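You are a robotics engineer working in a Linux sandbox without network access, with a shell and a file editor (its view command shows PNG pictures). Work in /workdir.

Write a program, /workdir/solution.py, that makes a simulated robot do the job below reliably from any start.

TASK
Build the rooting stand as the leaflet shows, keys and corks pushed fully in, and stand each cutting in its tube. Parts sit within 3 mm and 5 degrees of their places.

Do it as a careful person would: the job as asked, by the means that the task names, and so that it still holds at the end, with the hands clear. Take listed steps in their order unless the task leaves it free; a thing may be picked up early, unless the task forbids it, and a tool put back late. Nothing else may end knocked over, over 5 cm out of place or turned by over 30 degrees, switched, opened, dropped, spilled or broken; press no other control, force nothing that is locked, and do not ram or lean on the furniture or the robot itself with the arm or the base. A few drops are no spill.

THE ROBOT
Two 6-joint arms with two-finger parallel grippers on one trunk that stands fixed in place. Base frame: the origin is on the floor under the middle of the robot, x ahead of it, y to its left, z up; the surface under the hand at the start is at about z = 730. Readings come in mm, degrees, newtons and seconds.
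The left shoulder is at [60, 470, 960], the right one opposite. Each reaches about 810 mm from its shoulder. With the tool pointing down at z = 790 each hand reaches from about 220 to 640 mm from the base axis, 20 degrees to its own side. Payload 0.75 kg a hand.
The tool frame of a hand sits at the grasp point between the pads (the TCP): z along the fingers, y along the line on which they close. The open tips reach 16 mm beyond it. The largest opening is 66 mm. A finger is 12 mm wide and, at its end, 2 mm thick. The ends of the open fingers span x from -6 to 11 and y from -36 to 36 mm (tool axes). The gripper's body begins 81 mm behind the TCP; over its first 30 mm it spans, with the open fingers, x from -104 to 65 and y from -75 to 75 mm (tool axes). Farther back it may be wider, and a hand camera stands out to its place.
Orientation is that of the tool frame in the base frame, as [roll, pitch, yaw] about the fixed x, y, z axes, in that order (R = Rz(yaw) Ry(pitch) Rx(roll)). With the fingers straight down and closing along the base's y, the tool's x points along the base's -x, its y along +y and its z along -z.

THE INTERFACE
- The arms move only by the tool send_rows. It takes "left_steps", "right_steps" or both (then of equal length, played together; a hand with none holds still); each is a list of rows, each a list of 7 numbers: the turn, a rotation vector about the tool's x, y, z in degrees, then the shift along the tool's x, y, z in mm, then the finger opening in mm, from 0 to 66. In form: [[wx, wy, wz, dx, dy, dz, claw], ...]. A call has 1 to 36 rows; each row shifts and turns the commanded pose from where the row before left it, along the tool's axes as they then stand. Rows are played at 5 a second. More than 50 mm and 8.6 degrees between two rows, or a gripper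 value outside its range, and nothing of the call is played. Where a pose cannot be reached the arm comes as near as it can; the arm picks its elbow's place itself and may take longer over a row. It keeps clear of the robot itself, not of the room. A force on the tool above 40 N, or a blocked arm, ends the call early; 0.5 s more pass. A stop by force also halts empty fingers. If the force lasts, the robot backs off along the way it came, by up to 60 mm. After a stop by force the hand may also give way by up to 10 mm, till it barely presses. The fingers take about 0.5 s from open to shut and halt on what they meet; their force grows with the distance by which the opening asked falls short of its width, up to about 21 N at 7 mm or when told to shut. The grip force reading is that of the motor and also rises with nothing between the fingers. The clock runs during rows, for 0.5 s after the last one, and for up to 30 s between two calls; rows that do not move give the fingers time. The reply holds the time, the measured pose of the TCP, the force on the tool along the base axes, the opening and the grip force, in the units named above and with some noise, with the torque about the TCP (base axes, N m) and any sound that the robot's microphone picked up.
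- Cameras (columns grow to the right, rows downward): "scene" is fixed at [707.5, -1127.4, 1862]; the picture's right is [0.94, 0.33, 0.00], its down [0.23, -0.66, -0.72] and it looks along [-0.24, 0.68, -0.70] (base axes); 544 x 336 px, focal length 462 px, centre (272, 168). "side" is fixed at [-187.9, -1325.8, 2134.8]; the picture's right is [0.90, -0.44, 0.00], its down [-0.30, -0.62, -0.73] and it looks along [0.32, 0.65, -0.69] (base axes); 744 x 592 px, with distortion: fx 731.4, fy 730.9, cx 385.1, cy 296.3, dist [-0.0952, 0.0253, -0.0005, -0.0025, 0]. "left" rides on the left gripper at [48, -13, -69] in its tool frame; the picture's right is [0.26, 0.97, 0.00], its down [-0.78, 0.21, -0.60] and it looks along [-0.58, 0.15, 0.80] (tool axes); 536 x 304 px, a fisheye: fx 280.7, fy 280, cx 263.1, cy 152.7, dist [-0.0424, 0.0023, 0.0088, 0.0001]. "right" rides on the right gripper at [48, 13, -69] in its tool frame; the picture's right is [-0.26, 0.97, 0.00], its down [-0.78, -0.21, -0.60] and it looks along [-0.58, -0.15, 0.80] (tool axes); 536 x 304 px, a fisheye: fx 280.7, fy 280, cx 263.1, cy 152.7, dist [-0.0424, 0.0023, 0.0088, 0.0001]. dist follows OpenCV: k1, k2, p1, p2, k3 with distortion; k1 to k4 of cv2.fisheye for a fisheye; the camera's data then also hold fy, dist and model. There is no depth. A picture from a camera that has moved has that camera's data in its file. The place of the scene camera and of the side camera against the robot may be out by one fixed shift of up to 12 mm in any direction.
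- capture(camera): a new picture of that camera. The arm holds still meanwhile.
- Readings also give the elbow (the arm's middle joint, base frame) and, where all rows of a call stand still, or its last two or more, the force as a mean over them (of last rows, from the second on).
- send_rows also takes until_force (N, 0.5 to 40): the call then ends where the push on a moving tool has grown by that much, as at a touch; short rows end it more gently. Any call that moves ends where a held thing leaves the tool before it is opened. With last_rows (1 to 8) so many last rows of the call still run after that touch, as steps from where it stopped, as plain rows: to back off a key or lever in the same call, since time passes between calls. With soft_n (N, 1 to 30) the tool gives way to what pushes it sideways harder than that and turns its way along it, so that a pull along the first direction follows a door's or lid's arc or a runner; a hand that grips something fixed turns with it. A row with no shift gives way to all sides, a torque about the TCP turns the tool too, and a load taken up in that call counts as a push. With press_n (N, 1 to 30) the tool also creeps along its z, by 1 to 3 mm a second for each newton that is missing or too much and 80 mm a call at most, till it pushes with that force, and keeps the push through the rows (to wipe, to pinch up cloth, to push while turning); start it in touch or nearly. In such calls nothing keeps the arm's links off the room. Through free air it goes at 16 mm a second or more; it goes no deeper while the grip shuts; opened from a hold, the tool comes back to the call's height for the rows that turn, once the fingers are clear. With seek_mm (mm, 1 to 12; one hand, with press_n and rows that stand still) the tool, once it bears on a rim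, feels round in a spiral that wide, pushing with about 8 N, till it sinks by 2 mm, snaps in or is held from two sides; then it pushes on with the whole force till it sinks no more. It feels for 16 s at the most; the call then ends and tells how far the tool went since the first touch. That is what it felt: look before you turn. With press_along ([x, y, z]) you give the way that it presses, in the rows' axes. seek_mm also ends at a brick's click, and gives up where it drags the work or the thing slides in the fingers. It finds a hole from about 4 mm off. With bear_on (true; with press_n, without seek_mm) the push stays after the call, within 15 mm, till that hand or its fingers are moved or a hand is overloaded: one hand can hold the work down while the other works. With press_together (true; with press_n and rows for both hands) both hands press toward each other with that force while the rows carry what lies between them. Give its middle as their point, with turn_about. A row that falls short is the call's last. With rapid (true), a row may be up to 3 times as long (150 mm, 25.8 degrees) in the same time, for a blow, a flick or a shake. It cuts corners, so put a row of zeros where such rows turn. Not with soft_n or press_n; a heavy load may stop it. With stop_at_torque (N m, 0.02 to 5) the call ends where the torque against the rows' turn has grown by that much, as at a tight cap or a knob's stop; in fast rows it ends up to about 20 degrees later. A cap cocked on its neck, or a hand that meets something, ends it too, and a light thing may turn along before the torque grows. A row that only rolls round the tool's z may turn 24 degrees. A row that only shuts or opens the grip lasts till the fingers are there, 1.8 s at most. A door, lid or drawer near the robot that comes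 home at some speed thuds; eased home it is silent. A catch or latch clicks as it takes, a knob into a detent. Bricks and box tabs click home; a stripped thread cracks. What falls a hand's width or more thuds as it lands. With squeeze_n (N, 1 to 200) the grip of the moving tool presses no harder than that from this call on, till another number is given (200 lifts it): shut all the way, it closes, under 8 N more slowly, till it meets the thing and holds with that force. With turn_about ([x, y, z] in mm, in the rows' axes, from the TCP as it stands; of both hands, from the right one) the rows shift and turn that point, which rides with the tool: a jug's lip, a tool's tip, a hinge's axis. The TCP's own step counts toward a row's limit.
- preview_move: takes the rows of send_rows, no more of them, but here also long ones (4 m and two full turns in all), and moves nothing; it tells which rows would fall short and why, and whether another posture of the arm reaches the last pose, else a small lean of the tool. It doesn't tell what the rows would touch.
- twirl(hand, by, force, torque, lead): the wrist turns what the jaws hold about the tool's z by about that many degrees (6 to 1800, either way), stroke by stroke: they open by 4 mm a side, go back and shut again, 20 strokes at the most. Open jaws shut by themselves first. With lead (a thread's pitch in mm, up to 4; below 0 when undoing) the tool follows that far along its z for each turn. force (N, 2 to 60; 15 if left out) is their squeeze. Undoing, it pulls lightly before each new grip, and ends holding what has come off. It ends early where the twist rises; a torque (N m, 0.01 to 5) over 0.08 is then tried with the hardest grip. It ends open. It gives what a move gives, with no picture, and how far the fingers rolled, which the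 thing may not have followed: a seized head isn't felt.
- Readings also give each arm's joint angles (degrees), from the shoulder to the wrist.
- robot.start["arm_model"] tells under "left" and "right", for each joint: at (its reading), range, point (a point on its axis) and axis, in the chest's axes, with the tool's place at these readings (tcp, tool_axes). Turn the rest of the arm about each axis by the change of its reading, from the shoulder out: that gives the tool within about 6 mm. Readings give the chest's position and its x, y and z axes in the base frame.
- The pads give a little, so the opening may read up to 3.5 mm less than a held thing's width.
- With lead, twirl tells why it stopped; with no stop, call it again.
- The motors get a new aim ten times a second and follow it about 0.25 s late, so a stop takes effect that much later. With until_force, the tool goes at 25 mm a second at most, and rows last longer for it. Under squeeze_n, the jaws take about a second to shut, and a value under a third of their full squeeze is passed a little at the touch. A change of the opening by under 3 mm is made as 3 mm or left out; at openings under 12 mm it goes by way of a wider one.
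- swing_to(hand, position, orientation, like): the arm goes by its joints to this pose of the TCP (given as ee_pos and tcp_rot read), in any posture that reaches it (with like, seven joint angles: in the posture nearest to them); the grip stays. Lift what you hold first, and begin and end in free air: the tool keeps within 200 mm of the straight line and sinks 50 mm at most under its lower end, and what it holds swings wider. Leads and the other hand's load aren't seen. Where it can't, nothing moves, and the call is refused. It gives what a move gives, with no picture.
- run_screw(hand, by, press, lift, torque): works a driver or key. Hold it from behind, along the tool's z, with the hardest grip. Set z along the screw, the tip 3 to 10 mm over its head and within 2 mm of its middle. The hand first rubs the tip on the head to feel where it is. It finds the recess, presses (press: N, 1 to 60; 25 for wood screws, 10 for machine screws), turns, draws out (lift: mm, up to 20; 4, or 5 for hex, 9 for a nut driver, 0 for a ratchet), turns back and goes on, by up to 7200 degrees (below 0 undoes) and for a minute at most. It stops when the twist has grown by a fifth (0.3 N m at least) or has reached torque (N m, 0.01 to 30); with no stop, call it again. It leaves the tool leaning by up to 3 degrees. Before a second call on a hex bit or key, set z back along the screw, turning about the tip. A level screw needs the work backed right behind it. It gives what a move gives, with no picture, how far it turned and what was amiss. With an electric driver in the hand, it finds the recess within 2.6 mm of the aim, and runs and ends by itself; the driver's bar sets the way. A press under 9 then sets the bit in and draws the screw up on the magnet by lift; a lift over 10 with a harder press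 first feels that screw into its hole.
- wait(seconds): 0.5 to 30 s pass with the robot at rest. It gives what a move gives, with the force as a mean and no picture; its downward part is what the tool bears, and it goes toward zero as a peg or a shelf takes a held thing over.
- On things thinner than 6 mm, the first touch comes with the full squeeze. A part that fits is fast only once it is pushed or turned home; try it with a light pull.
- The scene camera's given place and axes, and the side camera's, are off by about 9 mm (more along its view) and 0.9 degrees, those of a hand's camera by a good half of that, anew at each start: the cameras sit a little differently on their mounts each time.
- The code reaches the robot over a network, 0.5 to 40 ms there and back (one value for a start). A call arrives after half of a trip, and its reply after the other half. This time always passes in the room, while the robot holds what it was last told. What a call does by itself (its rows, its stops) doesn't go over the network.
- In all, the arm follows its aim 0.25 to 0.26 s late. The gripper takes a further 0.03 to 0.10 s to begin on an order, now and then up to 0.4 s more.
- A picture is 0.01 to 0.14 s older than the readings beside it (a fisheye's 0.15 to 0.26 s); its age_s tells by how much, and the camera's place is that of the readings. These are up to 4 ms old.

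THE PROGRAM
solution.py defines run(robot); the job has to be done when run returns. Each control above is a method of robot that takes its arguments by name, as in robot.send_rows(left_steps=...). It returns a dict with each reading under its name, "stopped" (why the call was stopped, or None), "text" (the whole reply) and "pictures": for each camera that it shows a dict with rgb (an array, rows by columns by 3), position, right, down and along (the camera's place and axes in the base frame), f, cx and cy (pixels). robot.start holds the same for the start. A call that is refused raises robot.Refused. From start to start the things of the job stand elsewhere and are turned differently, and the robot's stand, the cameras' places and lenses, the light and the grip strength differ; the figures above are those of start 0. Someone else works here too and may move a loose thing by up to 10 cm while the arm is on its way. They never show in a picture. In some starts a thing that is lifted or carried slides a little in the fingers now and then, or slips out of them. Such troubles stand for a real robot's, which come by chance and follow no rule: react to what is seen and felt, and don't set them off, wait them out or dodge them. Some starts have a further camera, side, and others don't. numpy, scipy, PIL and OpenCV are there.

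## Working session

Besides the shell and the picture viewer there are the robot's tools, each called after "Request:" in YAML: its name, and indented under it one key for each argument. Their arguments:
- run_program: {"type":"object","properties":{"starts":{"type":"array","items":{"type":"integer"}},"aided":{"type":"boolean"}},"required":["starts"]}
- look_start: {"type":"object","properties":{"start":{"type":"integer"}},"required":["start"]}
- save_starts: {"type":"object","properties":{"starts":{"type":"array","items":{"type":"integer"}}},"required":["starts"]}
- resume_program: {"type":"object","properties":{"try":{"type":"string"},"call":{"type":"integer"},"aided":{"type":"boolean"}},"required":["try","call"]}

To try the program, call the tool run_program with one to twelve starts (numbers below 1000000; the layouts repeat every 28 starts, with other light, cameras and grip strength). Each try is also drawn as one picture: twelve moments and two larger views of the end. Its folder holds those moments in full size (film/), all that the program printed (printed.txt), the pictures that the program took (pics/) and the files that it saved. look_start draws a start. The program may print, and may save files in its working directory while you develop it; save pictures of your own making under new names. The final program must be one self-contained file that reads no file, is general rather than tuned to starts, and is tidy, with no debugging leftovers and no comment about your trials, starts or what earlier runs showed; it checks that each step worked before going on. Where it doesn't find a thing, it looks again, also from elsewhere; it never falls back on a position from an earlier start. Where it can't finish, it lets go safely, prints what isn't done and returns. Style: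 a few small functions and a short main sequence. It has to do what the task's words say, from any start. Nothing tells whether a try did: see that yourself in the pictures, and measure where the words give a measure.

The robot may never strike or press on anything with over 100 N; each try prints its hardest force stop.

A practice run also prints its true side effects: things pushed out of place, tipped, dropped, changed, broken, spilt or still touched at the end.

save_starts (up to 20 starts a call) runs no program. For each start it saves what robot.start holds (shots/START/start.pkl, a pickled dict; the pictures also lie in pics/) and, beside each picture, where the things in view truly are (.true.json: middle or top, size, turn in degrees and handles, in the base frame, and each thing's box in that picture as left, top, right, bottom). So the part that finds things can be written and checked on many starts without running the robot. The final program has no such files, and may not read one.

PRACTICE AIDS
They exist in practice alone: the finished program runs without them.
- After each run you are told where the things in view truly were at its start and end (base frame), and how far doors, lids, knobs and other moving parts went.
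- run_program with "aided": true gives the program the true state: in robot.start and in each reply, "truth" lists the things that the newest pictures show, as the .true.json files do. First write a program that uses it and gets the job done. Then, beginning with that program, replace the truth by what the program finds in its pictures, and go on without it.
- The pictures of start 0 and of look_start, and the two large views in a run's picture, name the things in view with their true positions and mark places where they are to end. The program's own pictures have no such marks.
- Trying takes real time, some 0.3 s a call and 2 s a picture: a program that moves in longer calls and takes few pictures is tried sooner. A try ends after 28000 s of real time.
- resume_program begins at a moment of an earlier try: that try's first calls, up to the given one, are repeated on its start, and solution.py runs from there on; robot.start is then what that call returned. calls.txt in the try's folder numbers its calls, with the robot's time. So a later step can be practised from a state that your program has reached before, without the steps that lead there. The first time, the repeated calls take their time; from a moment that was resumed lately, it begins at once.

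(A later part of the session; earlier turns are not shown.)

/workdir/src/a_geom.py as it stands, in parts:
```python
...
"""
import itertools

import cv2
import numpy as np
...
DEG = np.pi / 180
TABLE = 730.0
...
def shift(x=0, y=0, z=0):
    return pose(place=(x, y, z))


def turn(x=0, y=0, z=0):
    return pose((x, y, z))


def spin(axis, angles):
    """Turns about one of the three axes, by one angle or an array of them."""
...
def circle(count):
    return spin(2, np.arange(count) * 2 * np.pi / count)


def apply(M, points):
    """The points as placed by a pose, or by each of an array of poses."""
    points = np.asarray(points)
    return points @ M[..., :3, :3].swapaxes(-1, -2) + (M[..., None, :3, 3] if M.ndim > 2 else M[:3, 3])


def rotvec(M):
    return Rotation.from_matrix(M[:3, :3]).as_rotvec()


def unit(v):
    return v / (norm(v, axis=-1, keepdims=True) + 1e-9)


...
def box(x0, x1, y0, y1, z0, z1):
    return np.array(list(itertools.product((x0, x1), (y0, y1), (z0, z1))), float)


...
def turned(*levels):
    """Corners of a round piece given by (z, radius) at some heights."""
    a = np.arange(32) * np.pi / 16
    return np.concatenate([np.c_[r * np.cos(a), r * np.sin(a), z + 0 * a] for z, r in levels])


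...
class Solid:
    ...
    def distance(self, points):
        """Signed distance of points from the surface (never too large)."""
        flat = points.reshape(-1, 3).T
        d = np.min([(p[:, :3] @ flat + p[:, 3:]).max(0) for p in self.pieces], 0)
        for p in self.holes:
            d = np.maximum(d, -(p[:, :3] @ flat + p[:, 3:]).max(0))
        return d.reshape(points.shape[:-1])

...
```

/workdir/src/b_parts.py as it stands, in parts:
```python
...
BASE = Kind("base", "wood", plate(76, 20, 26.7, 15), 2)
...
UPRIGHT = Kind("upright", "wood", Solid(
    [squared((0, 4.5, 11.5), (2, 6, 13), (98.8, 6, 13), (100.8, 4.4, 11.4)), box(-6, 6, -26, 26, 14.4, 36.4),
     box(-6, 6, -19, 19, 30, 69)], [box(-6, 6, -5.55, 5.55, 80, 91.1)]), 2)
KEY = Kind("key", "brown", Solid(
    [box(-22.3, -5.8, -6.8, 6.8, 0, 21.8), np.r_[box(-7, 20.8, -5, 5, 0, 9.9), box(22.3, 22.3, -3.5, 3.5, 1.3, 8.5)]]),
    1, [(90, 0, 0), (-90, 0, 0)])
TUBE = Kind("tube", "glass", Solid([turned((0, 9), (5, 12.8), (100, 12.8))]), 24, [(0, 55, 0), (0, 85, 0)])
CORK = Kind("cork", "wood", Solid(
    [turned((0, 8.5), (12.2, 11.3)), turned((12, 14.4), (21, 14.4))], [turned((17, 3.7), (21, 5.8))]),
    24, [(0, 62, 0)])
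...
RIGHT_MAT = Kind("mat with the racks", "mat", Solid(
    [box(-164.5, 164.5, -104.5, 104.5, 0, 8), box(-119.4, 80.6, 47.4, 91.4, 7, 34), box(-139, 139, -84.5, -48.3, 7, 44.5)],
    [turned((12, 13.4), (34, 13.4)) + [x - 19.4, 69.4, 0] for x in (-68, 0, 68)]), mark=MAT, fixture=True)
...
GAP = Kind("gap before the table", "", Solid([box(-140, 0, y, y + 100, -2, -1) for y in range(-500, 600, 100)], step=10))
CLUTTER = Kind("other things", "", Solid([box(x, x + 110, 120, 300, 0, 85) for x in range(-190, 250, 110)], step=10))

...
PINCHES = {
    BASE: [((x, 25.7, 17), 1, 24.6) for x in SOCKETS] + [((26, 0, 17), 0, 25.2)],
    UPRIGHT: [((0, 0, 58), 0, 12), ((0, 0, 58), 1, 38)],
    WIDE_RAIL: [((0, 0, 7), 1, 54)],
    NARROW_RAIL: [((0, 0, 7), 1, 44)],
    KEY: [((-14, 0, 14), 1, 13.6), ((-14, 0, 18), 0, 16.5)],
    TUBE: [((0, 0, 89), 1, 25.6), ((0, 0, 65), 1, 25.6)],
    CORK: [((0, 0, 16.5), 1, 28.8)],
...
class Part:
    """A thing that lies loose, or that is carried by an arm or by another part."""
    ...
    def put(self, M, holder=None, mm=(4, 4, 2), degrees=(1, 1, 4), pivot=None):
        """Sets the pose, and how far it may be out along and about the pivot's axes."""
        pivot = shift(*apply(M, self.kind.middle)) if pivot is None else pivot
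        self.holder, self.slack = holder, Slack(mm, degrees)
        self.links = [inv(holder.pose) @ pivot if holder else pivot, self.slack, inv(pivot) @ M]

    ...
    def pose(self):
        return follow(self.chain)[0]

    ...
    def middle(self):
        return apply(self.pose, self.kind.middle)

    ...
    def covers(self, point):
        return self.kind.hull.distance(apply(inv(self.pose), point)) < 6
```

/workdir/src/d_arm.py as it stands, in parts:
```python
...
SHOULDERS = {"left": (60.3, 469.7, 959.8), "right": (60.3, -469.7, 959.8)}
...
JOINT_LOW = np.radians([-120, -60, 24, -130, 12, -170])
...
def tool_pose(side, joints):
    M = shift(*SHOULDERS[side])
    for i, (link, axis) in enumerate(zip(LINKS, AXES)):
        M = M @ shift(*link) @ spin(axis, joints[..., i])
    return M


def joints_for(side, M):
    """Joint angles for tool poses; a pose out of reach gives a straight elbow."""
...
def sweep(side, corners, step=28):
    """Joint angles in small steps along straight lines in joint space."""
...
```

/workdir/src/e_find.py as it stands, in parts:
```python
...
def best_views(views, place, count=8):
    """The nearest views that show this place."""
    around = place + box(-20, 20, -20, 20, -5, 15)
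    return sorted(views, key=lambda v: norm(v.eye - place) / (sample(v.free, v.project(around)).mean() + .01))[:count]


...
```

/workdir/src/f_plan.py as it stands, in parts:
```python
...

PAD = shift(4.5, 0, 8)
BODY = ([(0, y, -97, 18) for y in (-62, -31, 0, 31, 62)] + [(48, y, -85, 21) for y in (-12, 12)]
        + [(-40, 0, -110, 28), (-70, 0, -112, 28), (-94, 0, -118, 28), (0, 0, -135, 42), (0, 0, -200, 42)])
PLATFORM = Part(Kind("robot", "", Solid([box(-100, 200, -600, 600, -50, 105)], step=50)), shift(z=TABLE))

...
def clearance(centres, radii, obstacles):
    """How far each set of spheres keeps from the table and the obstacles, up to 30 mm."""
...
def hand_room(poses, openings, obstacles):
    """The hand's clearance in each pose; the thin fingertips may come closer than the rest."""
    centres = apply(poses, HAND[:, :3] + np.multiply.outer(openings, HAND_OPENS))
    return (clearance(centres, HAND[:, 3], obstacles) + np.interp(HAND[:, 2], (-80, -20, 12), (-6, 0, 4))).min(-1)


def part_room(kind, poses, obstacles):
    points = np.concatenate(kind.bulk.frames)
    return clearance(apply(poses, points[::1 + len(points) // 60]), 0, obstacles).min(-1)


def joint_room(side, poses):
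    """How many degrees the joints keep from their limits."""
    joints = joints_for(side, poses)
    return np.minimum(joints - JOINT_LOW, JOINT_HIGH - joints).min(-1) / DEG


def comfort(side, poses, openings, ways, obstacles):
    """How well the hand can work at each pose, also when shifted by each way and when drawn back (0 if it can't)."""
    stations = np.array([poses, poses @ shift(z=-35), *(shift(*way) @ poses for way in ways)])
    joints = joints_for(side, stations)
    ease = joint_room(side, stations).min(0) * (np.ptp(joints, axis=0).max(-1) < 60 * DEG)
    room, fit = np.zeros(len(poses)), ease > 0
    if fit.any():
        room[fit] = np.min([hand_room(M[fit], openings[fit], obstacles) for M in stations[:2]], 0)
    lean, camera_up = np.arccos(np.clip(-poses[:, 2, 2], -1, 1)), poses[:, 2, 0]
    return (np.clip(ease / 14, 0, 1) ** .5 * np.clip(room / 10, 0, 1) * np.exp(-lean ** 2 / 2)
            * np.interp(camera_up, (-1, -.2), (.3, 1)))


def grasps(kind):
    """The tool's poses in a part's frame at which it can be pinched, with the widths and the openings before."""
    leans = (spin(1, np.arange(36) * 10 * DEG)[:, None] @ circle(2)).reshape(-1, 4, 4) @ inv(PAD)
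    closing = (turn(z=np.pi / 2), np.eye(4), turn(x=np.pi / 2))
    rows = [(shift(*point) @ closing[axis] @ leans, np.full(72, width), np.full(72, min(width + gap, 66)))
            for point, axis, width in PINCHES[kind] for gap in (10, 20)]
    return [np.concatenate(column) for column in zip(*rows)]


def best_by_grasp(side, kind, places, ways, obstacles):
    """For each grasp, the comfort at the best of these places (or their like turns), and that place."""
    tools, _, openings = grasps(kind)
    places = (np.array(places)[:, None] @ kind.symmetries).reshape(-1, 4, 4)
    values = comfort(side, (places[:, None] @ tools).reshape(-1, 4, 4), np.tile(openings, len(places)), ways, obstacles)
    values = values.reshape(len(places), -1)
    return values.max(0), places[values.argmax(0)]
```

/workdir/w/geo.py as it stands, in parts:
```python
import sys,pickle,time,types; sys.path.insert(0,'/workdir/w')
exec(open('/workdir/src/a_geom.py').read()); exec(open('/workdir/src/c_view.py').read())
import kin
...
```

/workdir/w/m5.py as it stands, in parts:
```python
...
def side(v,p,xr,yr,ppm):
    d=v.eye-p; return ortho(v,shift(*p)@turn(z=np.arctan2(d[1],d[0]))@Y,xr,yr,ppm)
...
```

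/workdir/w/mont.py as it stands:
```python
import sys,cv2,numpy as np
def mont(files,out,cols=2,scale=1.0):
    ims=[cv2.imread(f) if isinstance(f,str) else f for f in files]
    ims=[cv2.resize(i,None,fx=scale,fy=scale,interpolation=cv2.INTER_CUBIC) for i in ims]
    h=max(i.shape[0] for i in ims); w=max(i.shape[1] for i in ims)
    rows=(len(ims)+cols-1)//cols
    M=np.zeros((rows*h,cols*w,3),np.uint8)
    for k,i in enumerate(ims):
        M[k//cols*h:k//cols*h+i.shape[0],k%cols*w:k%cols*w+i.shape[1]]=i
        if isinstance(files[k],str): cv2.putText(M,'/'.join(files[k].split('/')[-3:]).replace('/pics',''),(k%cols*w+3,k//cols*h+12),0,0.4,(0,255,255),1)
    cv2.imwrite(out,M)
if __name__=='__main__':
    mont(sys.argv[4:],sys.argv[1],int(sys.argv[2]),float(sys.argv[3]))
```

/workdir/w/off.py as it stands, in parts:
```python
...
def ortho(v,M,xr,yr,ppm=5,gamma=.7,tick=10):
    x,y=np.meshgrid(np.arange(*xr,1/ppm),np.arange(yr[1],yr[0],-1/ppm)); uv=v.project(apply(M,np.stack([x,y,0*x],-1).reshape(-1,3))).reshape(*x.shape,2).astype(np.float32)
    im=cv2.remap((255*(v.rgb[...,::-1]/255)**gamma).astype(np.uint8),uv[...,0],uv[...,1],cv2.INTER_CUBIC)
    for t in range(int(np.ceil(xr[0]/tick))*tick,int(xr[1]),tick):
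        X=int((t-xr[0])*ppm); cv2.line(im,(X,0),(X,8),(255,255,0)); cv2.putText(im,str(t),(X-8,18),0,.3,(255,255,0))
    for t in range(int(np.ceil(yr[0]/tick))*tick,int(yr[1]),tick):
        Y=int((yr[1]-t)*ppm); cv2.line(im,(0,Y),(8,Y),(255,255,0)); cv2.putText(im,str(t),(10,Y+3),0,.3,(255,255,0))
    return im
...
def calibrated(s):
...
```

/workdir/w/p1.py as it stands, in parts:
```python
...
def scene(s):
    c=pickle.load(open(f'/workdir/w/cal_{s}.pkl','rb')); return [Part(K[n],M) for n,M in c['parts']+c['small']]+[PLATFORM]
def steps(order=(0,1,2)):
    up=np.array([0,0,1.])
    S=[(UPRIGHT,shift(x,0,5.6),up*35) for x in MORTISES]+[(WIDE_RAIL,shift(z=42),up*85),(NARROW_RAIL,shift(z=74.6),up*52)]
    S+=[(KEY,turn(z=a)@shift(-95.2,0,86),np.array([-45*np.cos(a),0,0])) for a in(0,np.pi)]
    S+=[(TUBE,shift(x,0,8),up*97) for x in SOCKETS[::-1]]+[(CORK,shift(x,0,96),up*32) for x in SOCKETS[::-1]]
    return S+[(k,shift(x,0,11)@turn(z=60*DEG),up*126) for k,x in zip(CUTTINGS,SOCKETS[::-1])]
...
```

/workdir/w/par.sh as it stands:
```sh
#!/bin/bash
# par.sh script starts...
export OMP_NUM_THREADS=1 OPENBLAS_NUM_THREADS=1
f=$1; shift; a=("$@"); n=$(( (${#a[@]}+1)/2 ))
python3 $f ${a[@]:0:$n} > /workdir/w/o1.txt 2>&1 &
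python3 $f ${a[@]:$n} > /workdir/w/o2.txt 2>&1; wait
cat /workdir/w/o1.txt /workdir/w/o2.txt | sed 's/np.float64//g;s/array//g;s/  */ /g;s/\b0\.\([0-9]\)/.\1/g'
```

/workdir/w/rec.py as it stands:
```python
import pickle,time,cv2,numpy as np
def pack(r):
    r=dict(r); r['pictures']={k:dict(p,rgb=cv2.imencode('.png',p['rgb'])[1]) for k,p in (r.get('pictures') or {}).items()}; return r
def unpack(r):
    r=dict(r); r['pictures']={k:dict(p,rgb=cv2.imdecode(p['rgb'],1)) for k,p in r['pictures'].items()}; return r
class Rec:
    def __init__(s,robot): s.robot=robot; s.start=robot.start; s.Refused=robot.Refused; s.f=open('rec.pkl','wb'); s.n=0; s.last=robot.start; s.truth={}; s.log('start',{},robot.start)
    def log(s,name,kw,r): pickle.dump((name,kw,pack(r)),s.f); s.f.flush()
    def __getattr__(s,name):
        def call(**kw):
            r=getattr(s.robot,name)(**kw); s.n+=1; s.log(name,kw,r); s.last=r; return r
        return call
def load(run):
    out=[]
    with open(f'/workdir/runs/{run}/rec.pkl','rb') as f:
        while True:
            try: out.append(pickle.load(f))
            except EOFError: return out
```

View /workdir/start0/pics/000_scene.png

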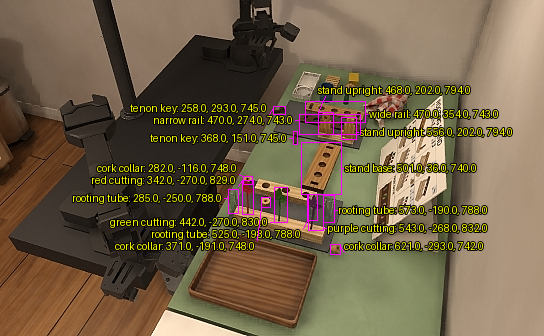

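```bash
cd /workdir; cat > w/t2.py <<'E'
exec(open('/workdir/w/p1.py').read().split("if __name__")[0])
import json,collections
D=collections.defaultdict(list)
for s in range(28):
    T={}
    for f in glob.glob(f'shots/{s}/pics/*.true.json'):
        j=json.load(open(f)); 
        for t in (j if isinstance(j,list) else j.get('things',j)): T[(t['name'],tuple(t.get('centre',t.get('middle',[0]))))]=t
    for k,t in T.items(): D[t['name']].append(t)
print({k:len(v) for k,v in D.items()})
E
python3 w/t2.py; python3 - <<'E'
import sys; sys.path.insert(0,'/workdir/w')
import cv2,numpy as np
ims=[]
for s in (0,3,7,12,16,21):
    im=cv2.imread(f'/workdir/shots/{s}/pics/000_scene.png'); ims.append(cv2.resize(im[30:190,220:480],None,fx=1.6,fy=1.6))
cv2.imwrite('/workdir/w/a.png',np.vstack([np.hstack(ims[:3]),np.hstack(ims[3:])]))
E
```

```text
{'stand base': 28, 'stand upright': 56, 'tenon key': 56, 'wide rail': 28, 'narrow rail': 28, 'rooting tube': 84, 'green cutting': 28, 'purple cutting': 28, 'red cutting': 28, 'cork collar': 84}
```

View /workdir/w/a.png

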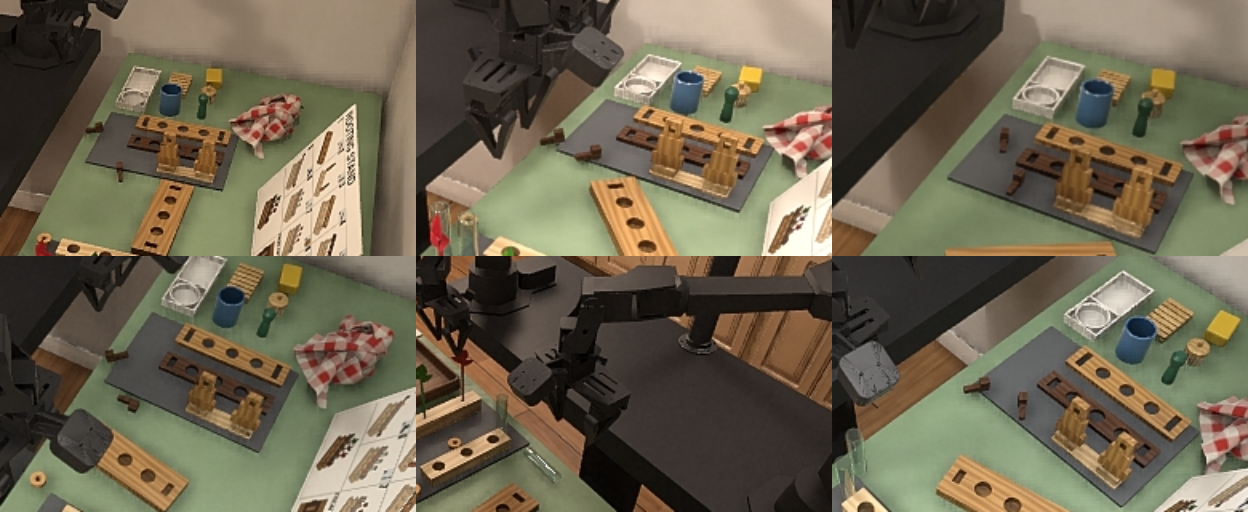

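```bash
cd /workdir; cat > w/t2.py <<'E'
exec(open('/workdir/w/off.py').read())
ims=[]
for s in (3,7,12):
    arms,views,truth,parts=calibrated(s); M=parts[3].pose
    vs=best_views(views,apply(M,[0,150,20]),2)
    ims.append(np.hstack([ortho(v,M,(-200,300),(40,260),ppm=1.3,tick=40) for v in vs])); print([apply(inv(M),v.eye).round() for v in vs])
cv2.imwrite('w/a.png',np.vstack(ims))
E
python3 w/t2.py
```

```text
[array([144.,  83., 339.]), array([-188.,  101.,  382.])]
[array([141., 110., 354.]), array([-201.,  103.,  388.])]
[array([ 87., 145., 349.]), array([ 84., 156., 365.])]
```

View /workdir/w/a.png

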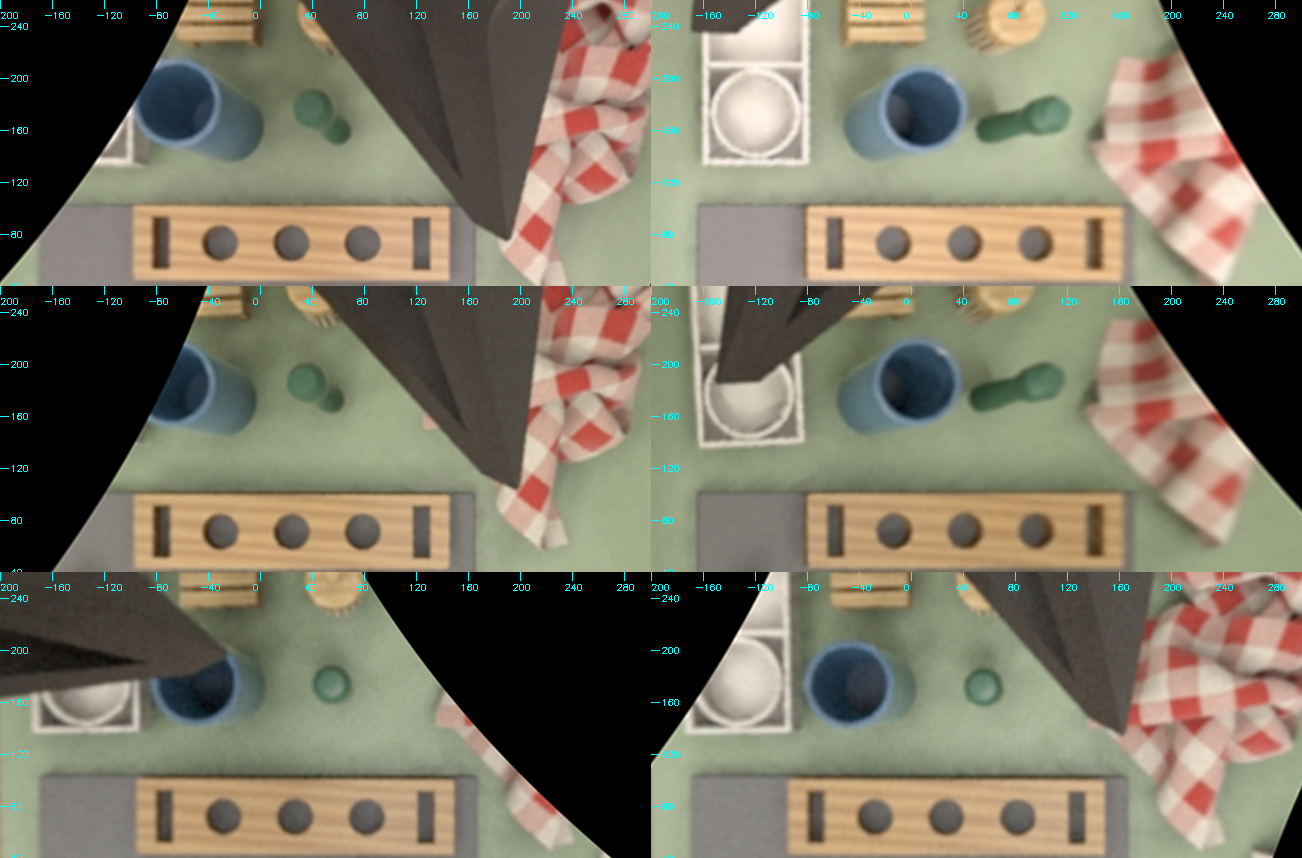

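```bash
cd /workdir; python3 - <<'E'
import re
s=open('src/b_parts.py').read()
s=s.replace("box(x, x + 110, 120, 300, 0, 85)","box(x, x + 110, 136, 300, 0, 64)")
s=s.replace("UPRIGHT: [((0, 0, 58), 0, 12), ((0, 0, 58), 1, 38)],","UPRIGHT: [((0, 0, 58), 1, 38), ((0, 0, 58), 0, 12)],")
open('src/b_parts.py','w').write(s)
s=open('src/f_plan.py').read()
s=s[:s.index("def grasps(kind):")]
s=s.replace('PAD = shift(4.5, 0, 8)','UP = np.array([0, 0, 1.])\nPAD = shift(4.5, 0, 8)')
s+='''def grasps(kind):
    """The tool's poses in a part's frame at which it can be pinched, with the widths, the openings before and a rank."""
    leans = (spin(1, np.arange(36) * 10 * DEG)[:, None] @ circle(2)).reshape(-1, 4, 4) @ inv(PAD)
    closing = (turn(z=np.pi / 2), np.eye(4), turn(x=np.pi / 2))
    rows = [(shift(*point) @ closing[axis] @ leans, *np.outer([width, min(width + gap, 66), 1 if i == 0 else .7], np.ones(72)))
            for i, (point, axis, width) in enumerate(PINCHES[kind]) for gap in (10, 20)]
    return [np.concatenate(column) for column in zip(*rows)]


def best_by_grasp(side, kind, place, ways, obstacles):
    """For each grasp, its comfort at the best of the place's like turns, and that turn of the place."""
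    tools, _, openings, ranks = grasps(kind)
    places = place @ kind.symmetries
    values = comfort(side, (places[:, None] @ tools).reshape(-1, 4, 4), np.tile(openings, len(places)), ways,
                     [*obstacles, Part(kind, place)]).reshape(len(places), -1)
    return values.max(0) * ranks ** .5, places[values.argmax(0)]


Move = namedtuple("Move", "comfort arm grasp width opening start end")


def plan(arms, kind, start, end, ways, obstacles):
    """The most comfortable move of a part between two poses; it comes to the second by these ways."""
    moves = []
    for arm in arms:
        taking, starts = best_by_grasp(arm.side, kind, start, [45 * UP], obstacles)
        putting, ends = best_by_grasp(arm.side, kind, end, ways, obstacles)
        i = (taking * putting).argmax()
        moves.append(Move(taking[i] * putting[i], arm, *(column[i] for column in grasps(kind)[:3]), starts[i], ends[i]))
    return max(moves, key=lambda move: move.comfort)


def room_with_load(arm, poses, parts):
    """The clearance of the hand and of what it holds, in each of these poses."""
    obstacles = [p for p in parts if p.holder is not arm]
    rooms = [part_room(p.kind, poses @ inv(arm.pose) @ p.pose, obstacles) for p in parts if p.holder is arm]
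    return np.min([hand_room(poses, np.full(len(poses), arm.width), obstacles), *rooms], 0)


def route(arm, joints, parts):
    """Joint angles that lead to the given ones, raised by the shoulder as far as is needed to keep clear."""
    ends, best = np.array([arm.joints, joints]), (-np.inf, None)
    for lifts in sorted(itertools.product((0, 5, 10, 18, 30), repeat=2), key=sum):
        raised = np.maximum(ends - np.outer(lifts, np.eye(6)[1]) * DEG, np.minimum(ends, JOINT_LOW))
        corners = [ends[0], *raised[np.array(lifts) > 0], ends[1]]
        poses = tool_pose(arm.side, np.r_[ends[:1], sweep(arm.side, corners, 12)])
        room = room_with_load(arm, poses, parts)
        slopes = [room[i] + .25 * norm(poses[:, :3, 3] - poses[i, :3, 3], axis=1) - 2 for i in (0, -1)]
        spare = (room - np.minimum(np.minimum(*slopes), 20)).min()
        if spare > best[0]:
            best = spare, corners
        if spare >= 0:
            break
    return sweep(arm.side, best[1])


def viewpoints(arm, place, distance, count, parts):
    """Joint angles from which the arm's camera sees the place from well apart, the nearest first."""
    leans = spin(1, np.radians([180, 165, 150, 135, 120]))
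    sight = apply(arm.mount[0], distance * unit(np.array([0, -.3, 1])))
    poses = shift(*place) @ (circle(12)[:, None, None] @ leans[:, None] @ circle(12)).reshape(-1, 4, 4) @ shift(*-sight)
    poses = poses[joint_room(arm.side, poses) > 4]
    if len(poses):
        poses = poses[room_with_load(arm, poses, parts) > 16]
    joints, eyes = joints_for(arm.side, poses), (poses @ arm.mount[0])[:, :3, 3]
    lines = place + (eyes - place)[:, None] * np.linspace(.15, .8, 12)[:, None]
    merit = np.clip(clearance(lines, 0, [p for p in parts if not p.covers(place)]).min(1), 0, 8) / 8
    chosen, directions = [arm.joints], unit(eyes - place)
    apart = 1 - 2 * abs(directions[:, 2] - .85)
    for _ in range(min(count, len(poses))):
        i = (merit + apart - .12 * norm(joints - chosen[-1], axis=1)).argmax()
        apart = np.minimum(apart, 1.3 * norm(directions - directions[i], axis=1))
        chosen.append(joints[i])
    return chosen[1:]
'''
open('src/f_plan.py','w').write(s)
s=open('src/a_geom.py').read()
s=s.replace("import itertools\n","import itertools\nfrom collections import namedtuple\n")
open('src/a_geom.py','w').write(s)
E
cat > w/p2.py <<'E'
exec(open('/workdir/w/p1.py').read().split("if __name__")[0])
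A=[types.SimpleNamespace(side=s) for s in SHOULDERS]
for s in map(int,sys.argv[1:]):
    parts=scene(s); edge=[p for p in parts if p.kind is GAP][0].pose[0,3]; t0=time.time()
    B=shift(max(350,edge+100),20,TABLE)@turn(z=30*DEG); base=parts[0]; base.put(B); out=[]; done=[]
    for k,G,w in steps():
        c=[p for p in parts if p.kind is k and p not in done]
        if not c: out.append('--'); continue
        p=c[0]; m=plan(A,k,p.pose,B@G,[B[:3,:3]@w],[q for q in parts if q is not p]); p.put(B@G); done.append(p)
        out.append(f"{m.comfort*99:2.0f}{m.arm.side[0]}{np.arccos(-m.grasp[2,2])/DEG:.0f}")
    print(s,round(edge),'|',' '.join(out),round(time.time()-t0))
E
w/par.sh w/p2.py $(seq 0 27)
```

```text
0 238 | 99l0 96l10 29l0 65l0 68l10 34l20 88r20 96r10 96r10 88r20 6r70 96r10 46r30 56r20 56r20 9
1 232 | 99l0 90l10 19l0 58l0 69l0 69l0 88r20 96r10 81r10 73r10 88r20 88r20 46r30 57r20 56r20 9
2 247 | 67l10 99l0 28l0 66l0 69l0 37l10 88r20 96r10 0l180 64r30 0r80 0l180 18r20 55r20 56r20 10
3 234 | 99l0 99l0 26l0 61l0 69l0 14l20 75r30 96r10 99r0 1r70 88r20 22r20 45r20 55r20 56r20 10
4 290 | 74l10 86l10 26l0 65l0 0l180 0l180 0l180 44r30 99r0 0l180 85r10 10r30 45r30 55r20 56r20 7
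5 292 | 96l10 51l30 20l0 58l0 69l0 15l0 82r20 96r10 99r0 52r20 84r20 52r30 35r30 55r20 56r20 8
6 232 | 99l0 99l0 26l0 66l0 67l10 0l180 -0l180 96r10 0l180 0l180 87r10 23r20 38r20 55r20 56r20 8
7 237 | 96l0 99l0 29l0 63l0 69l0 69l0 88r20 96r10 86r10 88r20 0l180 1r90 46r30 56r20 56r20 9
8 294 | 97l0 53l30 19l0 54l0 0l180 19l0 80r20 0l180 75r30 48r20 44r50 75r0 30r30 55r20 56r20 7
9 240 | 99l0 88l20 26l0 62l0 49l0 25l20 88r20 0l180 96r10 77r20 99r0 15r30 45r20 56r20 56r20 9
10 289 | 99l0 59l20 26l0 62l0 69l0 2l30 58r30 0l180 96r10 77r20 26r60 39r30 46r30 55r20 56r20 7
11 284 | 99l0 54l20 25l0 61l0 69l0 21l10 64r20 76r20 99r0 20r20 33r50 99r0 30r30 55r20 56r20 8
12 291 | 97l0 52l30 18l0 56l0 64l20 0l180 52r20 88r20 96r10 86r20 42r50 0l180 44r30 55r20 56r20 7
13 239 | 99l0 99l0 27l0 65l0 67l10 49l40 7l40 0l180 96r10 47r10 9r30 0l180 45r20 56r20 56r20 8
14 331 | 0l180 61l20 12l0 40l10 58l0 23l30 0l180 0r80 99r0 44r30 40r30 88r20 11r50 44r30 56r20 7
15 236 | 99l0 99l0 27l0 62l0 0l180 69l0 1r70 96r10 88r20 51r10 29r20 0l180 46r30 56r20 56r20 8
16 237 | 99l0 99l0 29l0 66l0 69l0 69l0 0l180 10l50 99r0 60r30 57r30 29r10 37r20 55r20 56r20 9
17 288 | 65l20 87l10 20l0 58l0 69l0 50l10 0l180 96r10 96r10 67r30 57r30 39r60 37r30 55r20 56r20 9
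18 288 | 99l0 73l20 28l0 66l0 57l10 39l0 0l180 72r30 78r20 33r20 96r10 45r20 45r30 55r20 56r20 7
19 286 | 99l0 51l20 0l180 61l0 0l180 58l20 0l180 96r10 99r0 27r50 70r10 55r30 43r30 55r20 56r20 8
20 236 | 99l0 99l0 28l0 66l0 66l10 69l0 88r20 87r10 37l0 11r10 0l180 0l180 45r20 55r20 56r20 11
21 239 | 75l30 96l10 28l0 62l0 69l0 69l0 88r20 88r20 99r0 37r30 88r20 90r10 45r20 55r20 56r20 9
22 239 | 61l10 99l0 27l0 66l0 0l180 69l0 57r30 96r10 66r10 0l180 8r10 43r10 46r30 53r20 56r20 10
23 234 | 98l0 99l0 28l0 63l0 40l20 67l10 0l180 0l180 92r10 41r10 83r20 61r30 46r30 56r20 56r20 8
24 238 | 96l10 99l0 25l0 60l0 48l20 69l0 88r20 58r20 99r0 69r20 71r30 96r10 45r20 55r20 56r20 9
25 241 | 99l0 99l0 23l0 60l0 69l0 6l10 0l180 96r10 74r30 40r30 99r0 33r10 45r20 55r20 56r20 9
26 236 | 97l0 99l0 28l0 64l0 69l0 69l0 88r20 96r10 99r0 88r20 96r10 0l180 45r20 55r20 56r20 9
27 235 | 99l0 99l0 29l0 67l0 69l0 27l10 0l180 88r10 96r10 75r20 72r10 0l180 45r20 55r20 56r20 8
```

```bash
cd /workdir; sed -i 's/box(x, x + 110, 136, 300, 0, 64)/box(x, x + 110, 140, 300, 0, 60)/' src/b_parts.py
cat > w/p3.py <<'E'
exec(open('/workdir/w/p1.py').read().split("if __name__")[0])
A=[types.SimpleNamespace(side=s) for s in SHOULDERS]
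for s in map(int,sys.argv[1:]):
    parts=scene(s); edge=[p for p in parts if p.kind is GAP][0].pose[0,3]; t0=time.time()
    B=shift(max(350,edge+100),20,TABLE)@turn(z=30*DEG); base=parts[0]; out=[]; done=[]
    for k,G,w in steps():
        c=[p for p in parts if p.kind is k and p not in done]
        if not c: continue
        if k is UPRIGHT: base.put(B)
        ms=[plan(A,k,p.pose,B@G,[B[:3,:3]@w],[q for q in parts if q is not p]) for p in c]; i=np.argmax([m.comfort for m in ms]); p=c[i]; m=ms[i]; obs=[q for q in parts if q is not p]
        if m.comfort<.08:
            pk=max(best_by_grasp(a.side,k,p.pose,[45*UP],obs)[0].max() for a in A); fr=max(best_by_grasp(a.side,k,p.pose,[45*UP],[])[0].max() for a in A)
            ax=p.pose[:3,0 if k is KEY else 2]
            out.append(f"{k.name[:4]}({p.middle[0]:.0f},{p.middle[1]:.0f},{p.middle[2]-TABLE:.0f})t{np.arccos(p.pose[2,2])/DEG:.0f}h{np.arctan2(ax[1],ax[0])/DEG:.0f}:{m.comfort*99:.0f}/{pk*99:.0f}/{fr*99:.0f}")
        p.put(B@G); done.append(p)
    if out: print(s,' '.join(out))
E
w/par.sh w/p3.py $(seq 0 27)
```

```text
0 cork(620,-295,12)t61h2:6/45/93
2 tube(668,-233,12)t90h-2:0/5/30 cork(352,-43,12)t62h85:0/17/99 cork(256,-234,17)t62h76:0/0/98
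3 cork(632,-240,12)t62h-0:1/16/84
4 key(299,228,7)t88h-121:0/20/26 key(490,210,7)t92h-177:0/33/35 tube(418,6,23)t85h89:0/0/97 cork(680,-131,13)t60h17:0/0/4
6 key(241,301,9)t89h129:0/16/45 tube(317,71,14)t89h-88:-0/0/99 tube(653,-64,12)t91h-5:0/0/0 cork(272,-132,18)t0h-16:0/0/99
7 cork(617,-130,13)t62h-2:2/49/56 cork(257,-256,14)t56h69:0/0/98
8 key(305,113,7)t90h-93:0/28/40 tube(711,-219,35)t65h-2:0/11/29
9 tube(679,-322,11)t90h180:0/23/57
10 key(671,184,11)t5h-92:2/21/24 tube(731,-281,11)t89h-3:0/0/0
12 key(390,88,7)t92h-176:0/0/33 cork(684,-336,11)t64h-3:0/0/69
13 tube(382,61,14)t91h88:5/24/98 tube(667,-73,36)t59h0:0/0/0 cork(276,-59,13)t60h-177:0/0/99
14 key(356,128,16)t15h149:5/98/98 tube(718,-238,49)t0h8:0/0/64 tube(511,-123,21)t91h-92:0/71/99
15 key(311,155,7)t93h-170:0/32/39 tube(642,-189,42)t50h-1:2/45/73 cork(263,-271,11)t0h-102:0/0/99
16 tube(633,-136,37)t61h6:0/15/56
17 tube(323,-97,14)t91h95:0/67/99
18 tube(704,-147,26)t75h-0:0/0/0
19 key(305,226,7)t86h-96:0/25/34 tube(340,-75,14)t90h96:0/13/99
20 cork(259,-184,11)t0h-18:0/0/99 cork(260,-44,10)t0h-86:0/0/99
22 key(260,388,7)t91h-101:0/9/14 cork(367,17,10)t0h39:0/0/98
23 tube(267,-59,14)t91h102:0/0/99 tube(377,-61,20)t102h-82:0/73/99
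25 key(265,241,18)t3h92:6/55/99 tube(666,-99,26)t79h8:0/0/0
26 cork(260,-266,11)t0h69:0/0/99
27 tube(651,-52,27)t73h2:0/0/0 cork(297,-33,13)t63h91:0/0/99
```

```bash
cd /workdir; cat > w/t2.py <<'E'
exec(open('/workdir/w/off.py').read())
arms,views,truth,parts=calibrated(20); M=shift(z=833)
vs=best_views(views,np.array([190,-150,833.]),3)
print([v.eye.round() for v in vs])
im=np.hstack([ortho(v,M,(80,320),(-400,100),ppm=1.2,tick=20,gamma=.45) for v in vs])
import json
j=json.load(open('shots/20/pics/000_scene.json')); sc=cv2.imread('shots/20/pics/000_scene.png')
R=np.c_[j['right'],j['down'],j['along']]
for x,z in((150,833),(200,833)):
    P=(np.array([[x,y,z] for y in range(-700,701,50)])-j['position'])@R; u=P[:,:2]/P[:,2:]*j['f']+[j['cx'],j['cy']]
    for a in u: cv2.circle(sc,tuple(a.round().astype(int)),1,(0,255,255),-1)
sc=cv2.copyMakeBorder(sc,0,600-sc.shape[0],0,0,0)
cv2.imwrite('w/a.png',np.hstack([im,sc]))
E
python3 w/t2.py
```

```text
[array([ 263.,   43., 1090.]), array([ 564., -239., 1100.]), array([ 557.,  229., 1100.])]
```

View /workdir/w/a.png

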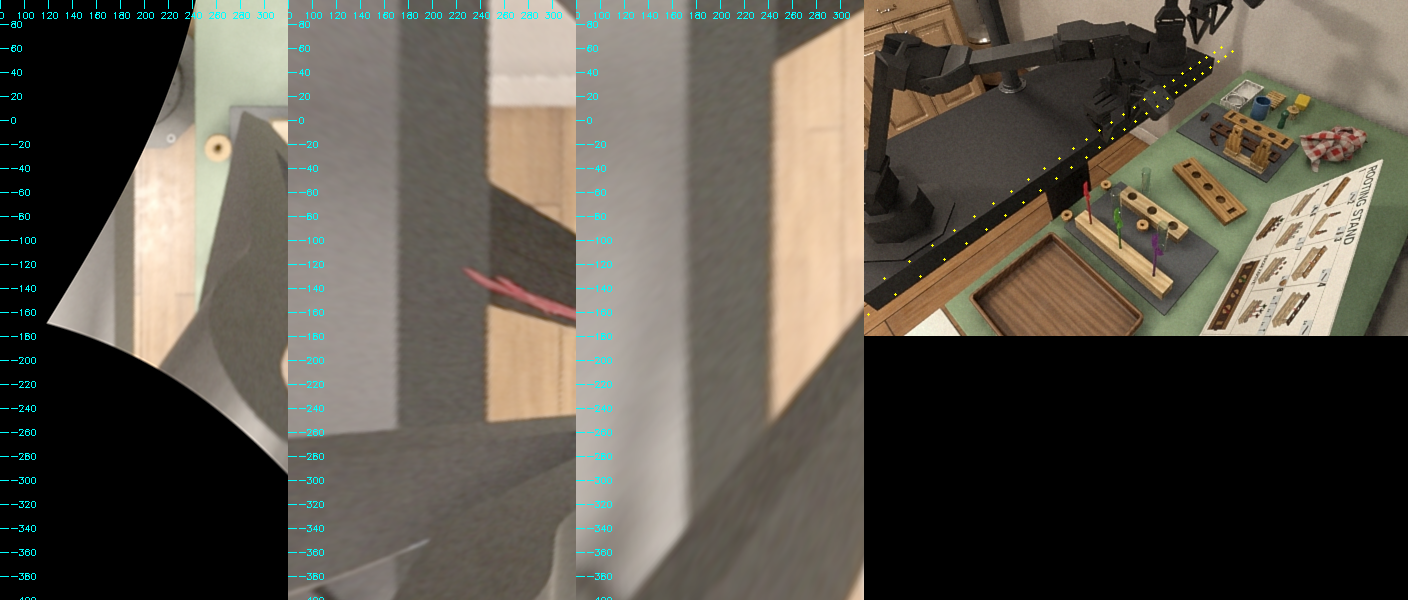

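```bash
cd /workdir; python3 - <<'E'
s=open('src/b_parts.py').read()
s=s.replace("TUBE: [((0, 0, 89), 1, 25.6), ((0, 0, 65), 1, 25.6)],","TUBE: [((0, 0, z), 1, 25.6) for z in (89, 55, 15)],")
s=s.replace("((-14, 0, 18), 0, 16.5)]","((-14, 0, 17), 0, 16.5)]")
open('src/b_parts.py','w').write(s)
s=open('src/f_plan.py').read()
s=s.replace("box(-100, 200, -600, 600, -50, 105)","box(-100, 177, -600, 600, -50, 105)")
s=s.replace("""    rows = [(shift(*point) @ closing[axis] @ leans, *""","""    leans = leans @ shift(z=-2.5 * (kind is KEY))
    rows = [(shift(*point) @ closing[axis] @ leans, *""")
s=s.replace("room, fit = np.zeros(len(poses)), ease > 0","room, fit = np.zeros(len(poses)), (ease > 0) & (poses[:, 2, 2] < .1)")
a=s.index("Move = namedtuple"); b=s.index("def room_with_load")
s=s[:a]+'''Move = namedtuple("Move", "comfort arm grasp width opening start end")


def reachings(arms, kind, place, obstacles, ways=(45 * UP,)):
    return {arm: best_by_grasp(arm.side, kind, place, ways, obstacles) for arm in arms}


def best_move(kind, taking, putting):
    """The arm and the grasp that are most comfortable both for taking a part and for putting it down."""
    moves = []
    for arm in taking:
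        (first, starts), (second, ends) = taking[arm], putting[arm]
        i = (first * second).argmax()
        moves.append(Move(first[i] * second[i], arm, *(column[i] for column in grasps(kind)[:3]), starts[i], ends[i]))
    return max(moves, key=lambda move: move.comfort)


def free_spots(kind, parts, edge):
    """Poses in which such a part could be put down on the table, on a mat or in the rack, with room around it."""
    grid = np.array(list(itertools.product(np.arange(edge + 45, 600, 15), np.arange(-180, 330, 15), (TABLE, TABLE + 8))))
    ring = np.r_[[(0, 0, 12)], turned((12, kind.size / 2 + 8))[::2]]
    grid = grid[abs(clearance(grid[:, None] + ring, 0, parts) - 12).max(1) < 1.5]
    roominess = np.minimum(clearance(grid[:, None] + turned((30, 25), (60, 45))[::4], 0, parts).mean(1), 29)
    places, spots = [], []
    for place in grid[np.argsort(abs(grid[:, :2] - (430, 20)).sum(1) / 100 - roominess)]:
        if len(places) < 4 and all(norm(place - p) > 70 for p in places):
            places.append(place)
    for place, rest in itertools.product(places, [turn(y=np.pi / 2)] if kind is TUBE else kind.rests[:2 if kind is CORK else 1]):
        for M in circle(1 if rest[2, 2] > .99 and kind is CORK else 6) @ rest:
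            spots.append(shift(*place - [*apply(M, kind.middle)[:2], apply(M, kind.solid.corners)[:, 2].min()]) @ M)
    if kind is TUBE:
        holes = [p.pose @ shift(x - 19.4, 69.4, 12) for p in parts if p.kind is RIGHT_MAT for x in (-68, 0, 68)]
        spots += [M for M in holes if part_room(kind, M[None] @ shift(z=30), parts) > 5]
    return spots


def stopover(arms, kind, taking, putting, spots, obstacles):
    """The best move to one of these spots, counting in how well the part can go on from there."""
    best = Move(0, *[None] * 6)
    for spot in spots:
        between = reachings(arms, kind, spot, obstacles)
        move = best_move(kind, taking, between)
        move = move._replace(comfort=move.comfort * (.2 + best_move(kind, between, putting).comfort))
        best = max(best, move, key=lambda m: m.comfort)
    return best


'''+s[b:]
open('src/f_plan.py','w').write(s)
E
cat > w/p3.py <<'E'
exec(open('/workdir/w/p1.py').read().split("if __name__")[0])
A=[type('A',(),dict(side=s))() for s in SHOULDERS]
def desc(k,M):
    ax=M[:3,0 if k is KEY else 2]; m=apply(M,k.middle)
    return f"({m[0]:.0f},{m[1]:.0f})t{np.arccos(np.clip(M[2,2],-1,1))/DEG:.0f}h{np.arctan2(ax[1],ax[0])/DEG:.0f}"
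for s in map(int,sys.argv[1:]):
    parts=scene(s); edge=[p for p in parts if p.kind is GAP][0].pose[0,3]; t0=time.time(); ym=(parts[3].middle[1]+parts[4].middle[1])/2
    base=parts[0]; out=[]; done=[]; small=[p for p in parts if p.kind in(KEY,TUBE,CORK)]
    def inway(B):
        D=min((inv(base.pose)@B@S for S in BASE.symmetries),key=lambda D:norm(rotvec(D)))
        gh=[Part(BASE,base.pose@pose(rotvec(D)*t,D[:3,3]*t)) for t in np.linspace(0,1,8)]
        return [p for p in small if part_room(p.kind,p.pose[None],[])>-99 and (min(g.kind.solid.distance(apply(inv(g.pose),p.middle))-p.kind.size/2*0 for g in gh)<25 or BASE.solid.distance(apply(inv(B),p.middle))<45)],gh
    B=min((shift(max(350,edge+100),ym+dy,TABLE)@turn(z=30*DEG) for dy in(-30,-15,0,15,30)),key=lambda B:len(inway(B)[0])+abs(B[1,3]-20)/100)
    S=steps(); way,gh=inway(B)
    for p in way:
        k=p.kind; obs=[q for q in parts if q is not p]; G,w=[x[1:] for x in S if x[0] is k][0]
        m=stopover(A,k,reachings(A,k,p.pose,obs),reachings(A,k,B@G,[],[B[:3,:3]@w]),free_spots(k,obs+gh,edge),obs)
        out.append(f"CLR {k.name[:4]}{desc(k,p.pose)}>{desc(k,m.end) if m.arm else ''}:{m.comfort*99:.0f}")
        if m.arm: p.put(m.end)
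    base.put(B)
    for k,G,w in S:
        c=[p for p in parts if p.kind is k and p not in done]
        if not c: continue
        put=reachings(A,k,B@G,parts,[B[:3,:3]@w]); tk=[reachings(A,k,p.pose,[q for q in parts if q is not p]) for p in c]
        ms=[best_move(k,t,put) for t in tk]; i=np.argmax([m.comfort for m in ms]); p=c[i]; m=ms[i]; obs=[q for q in parts if q is not p]
        if m.comfort<.1:
            m2=stopover(A,k,tk[i],put,free_spots(k,obs,edge),obs)
            out.append(f"{k.name[:4]}{desc(k,p.pose)}:{m.comfort*99:.0f}>{desc(k,m2.end) if m2.arm else ''}:{m2.comfort*99:.0f}")
        p.put(B@G); done.append(p)
    print(s,f'ym{ym:.0f} y{B[1,3]:.0f}',' '.join(out),round(time.time()-t0))
E
w/par.sh w/p3.py $(seq 0 27)
```

```text
0 ym38 y23 cork(620,-295)t61h2:6>(448,-30)t62h180:17 19
1 ym-12 y18 17
2 ym79 y64 tube(668,-233)t90h-2:0>(487,15)t90h0:1 29
3 ym49 y64 cork(632,-240)t62h-0:1>(429,0)t62h0:5 22
4 ym85 y55 CLR tube(418,6)t85h89>(414,-90)t0h-136:19 key(299,228)t88h-121:0>:0 key(490,210)t92h-177:0>:0 cork(613,-100)t0h-93:10>(485,0)t0h0:7 cork(680,-131)t60h17:0>:0 gree(495,-227)t1h170:9>(485,0)t0h0:33 29
5 ym-17 y13 key(406,125)t2h-56:8>(427,150)t0h0:64 16
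6 ym139 y109 CLR tube(317,71)t89h-88>(277,195)t90h0:58 key(241,301)t89h129:0>:0 tube(277,195)t90h0:0>(277,195)t90h60:36 tube(653,-64)t91h-5:0>:0 gree(431,-172)t2h-162:0>(562,-90)t0h0:24 58
7 ym36 y21 cork(617,-130)t62h-2:1>(447,-30)t62h60:8 17
8 ym-12 y-12 key(305,113)t90h-93:0>:0 tube(711,-219)t65h-2:0>(504,-75)t90h60:3 21
9 ym-16 y14 tube(679,-322)t90h180:0>(435,-75)t90h-60:6 27
10 ym41 y26 key(671,184)t5h-92:3>(364,120)t0h180:11 tube(731,-281)t89h-3:0>(574,15)t90h0:0 25
11 ym-14 y16 11
12 ym-23 y7 CLR key(390,88)t92h-176>:0 key(390,88)t92h-176:0>:0 cork(684,-336)t64h-3:0>:0 19
13 ym137 y152 tube(382,61)t91h88:0>(449,75)t90h-120:19 tube(667,-73)t59h0:0>:0 cork(560,-64)t0h-40:9>(359,45)t0h0:10 gree(463,-180)t2h-16:0>(359,45)t0h0:61 44
14 ym-13 y17 key(356,128)t15h149:7>(436,150)t0h60:39 tube(718,-238)t0h8:0>(447,-183)t0h115:0 tube(511,-123)t91h-92:0>(447,-183)t0h115:12 44
15 ym37 y22 key(311,155)t93h-170:0>:0 tube(642,-189)t50h-1:2>(506,-15)t90h-120:8 cork(263,-271)t0h-102:7>(446,-30)t0h0:4 36
16 ym94 y64 CLR tube(287,31)t90h91>(338,-73)t0h127:33 tube(633,-136)t61h6:0>(537,45)t90h120:0 34
17 ym-10 y20 CLR tube(323,-97)t91h95>(397,-197)t0h168:35 22
18 ym88 y58 tube(704,-147)t75h-0:0>:0 gree(489,-219)t1h175:5>(498,15)t0h0:24 23
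19 ym-12 y3 CLR tube(340,-75)t90h96>(411,-184)t0h132:23 key(305,226)t86h-96:0>:0 18
20 ym142 y112 cork(426,-80)t0h-82:9>(521,60)t0h0:3 gree(434,-170)t1h-178:0>(446,60)t0h0:27 19
21 ym39 y69 gree(438,-268)t2h168:9>(389,-30)t0h0:59 14
22 ym139 y169 key(260,388)t91h-101:0>:0 cork(516,-77)t0h-149:0>(359,60)t0h0:5 gree(435,-168)t2h171:0>(359,60)t0h0:54 21
23 ym44 y29 CLR tube(267,-59)t91h102>(359,-138)t0h47:18 tube(377,-61)t102h-82:0>(519,0)t90h-60:3 30
24 ym45 y30 14
25 ym37 y22 tube(666,-99)t79h8:0>(541,15)t90h60:1 30
26 ym38 y23 cork(260,-266)t0h69:10>(446,-30)t0h0:9 23
27 ym92 y107 tube(651,-52)t73h2:0>(445,30)t90h0:1 gree(436,-214)t2h156:3>(430,15)t0h0:53 25
```

```bash
cd /workdir; cat > w/p4.py <<'E'
exec(open('/workdir/w/p3.py').read().split("for s in map")[0])
def why(s,k,xy):
    parts=scene(s); p=min([p for p in parts if p.kind is k],key=lambda p:norm(p.middle[:2]-xy)); obs=[q for q in parts if q is not p and q.kind is not BASE]+[p]
    tools,w,op,rk=grasps(k); n=len(tools)//len(PINCHES[k]); print(s,k.name,p.middle.round(),'leaflet',[q.pose[:2,3].round() for q in parts if q.kind is LEAFLET])
    for side in SHOULDERS:
      for j in range(len(PINCHES[k])):
        P=((p.pose@k.symmetries)[:,None]@tools[j*n:(j+1)*n]).reshape(-1,4,4); O=np.tile(op[j*n:(j+1)*n],len(k.symmetries))
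        ease=joint_room(side,np.array([P,P@shift(z=-35),shift(z=45)@P])).min(0); ok=(ease>0)&(P[:,2,2]<.1)
        if not ok.any(): print(' ',side,j,'unreach',ease.max().round()); continue
        P,O,ease=P[ok],O[ok],ease[ok]; r=hand_room(P,O,obs); i=r.argmax()
        print(' ',side,j,ok.sum(),'room %.1f ease %.0f lean %.0f'%(r[i],ease[i],np.arccos(-P[i,2,2])/DEG),'tab %.1f'%hand_room(P[i:i+1],O[i:i+1],[])[0],[(q.kind.name[:6],round(hand_room(P[i:i+1],O[i:i+1],[q])[0],1)) for q in obs if hand_room(P[i:i+1],O[i:i+1],[q])[0]<hand_room(P[i:i+1],O[i:i+1],[])[0]-.01])
why(6,TUBE,(653,-64)); why(18,TUBE,(704,-147)); why(13,TUBE,(667,-73)); why(4,CORK,(680,-131)); why(12,CORK,(684,-336)); why(8,KEY,(305,113))
E
python3 w/p4.py | sed 's/np.float64//g'
```

```text
6 tube [653. -64. 742.] leaflet [array([687.,  61.])]
  left 0 unreach -14.0
  left 1 unreach -14.0
  left 2 unreach -14.0
  right 0 unreach -8.0
  right 1 unreach -2.0
  right 2 40 room -9.0 ease 4 lean 46 tab 2.3 [('mat wi', (-7.8)), ('purple', (-9.0)), ('cork', (-8.7))]
18 tube [ 704. -147.  756.] leaflet [array([735.,  50.])]
  left 0 unreach -13.0
  left 1 unreach -13.0
  left 2 unreach -13.0
  right 0 unreach -7.0
  right 1 unreach -0.0
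  right 2 56 room -18.8 ease 0 lean 65 tab -10.8 [('mat wi', (-18.8)), ('purple', (-12.3)), ('cork', (-12.7)), ('tube', (-15.9))]
13 tube [667. -73. 766.] leaflet [array([691.,  67.])]
  left 0 unreach -13.0
  left 1 unreach -13.0
  left 2 unreach -13.0
  right 0 unreach -5.0
  right 1 unreach -0.0
  right 2 36 room -0.8 ease 2 lean 44 tab 11.7 [('mat wi', (-0.8)), ('purple', (0.4)), ('cork', (4.1)), ('tube', (8.4))]
4 cork [ 680. -131.  743.] leaflet [array([728.,  36.])]
  left 0 unreach -13.0
  right 0 8 room -29.0 ease 1 lean 54 tab -17.7 [('mat wi', (-27.6)), ('purple', (-29.0)), ('tube', (-25.2))]
12 cork [ 684. -336.  741.] leaflet [array([745.,  47.])]
  left 0 unreach -13.0
  right 0 136 room -6.0 ease 8 lean 37 tab 4.3 [('mat wi', (-1.7)), ('tray', (0.3)), ('purple', (-6.0))]
8 key [305. 113. 737.] leaflet [array([ 721., -123.])]
  left 0 28 room -75.8 ease 3 lean 88 tab -75.8 []
  left 1 58 room 4.9 ease 21 lean 30 tab 6.6 [('robot', (4.9)), ('key', (5.6))]
  right 0 unreach -8.0
  right 1 unreach -14.0
```

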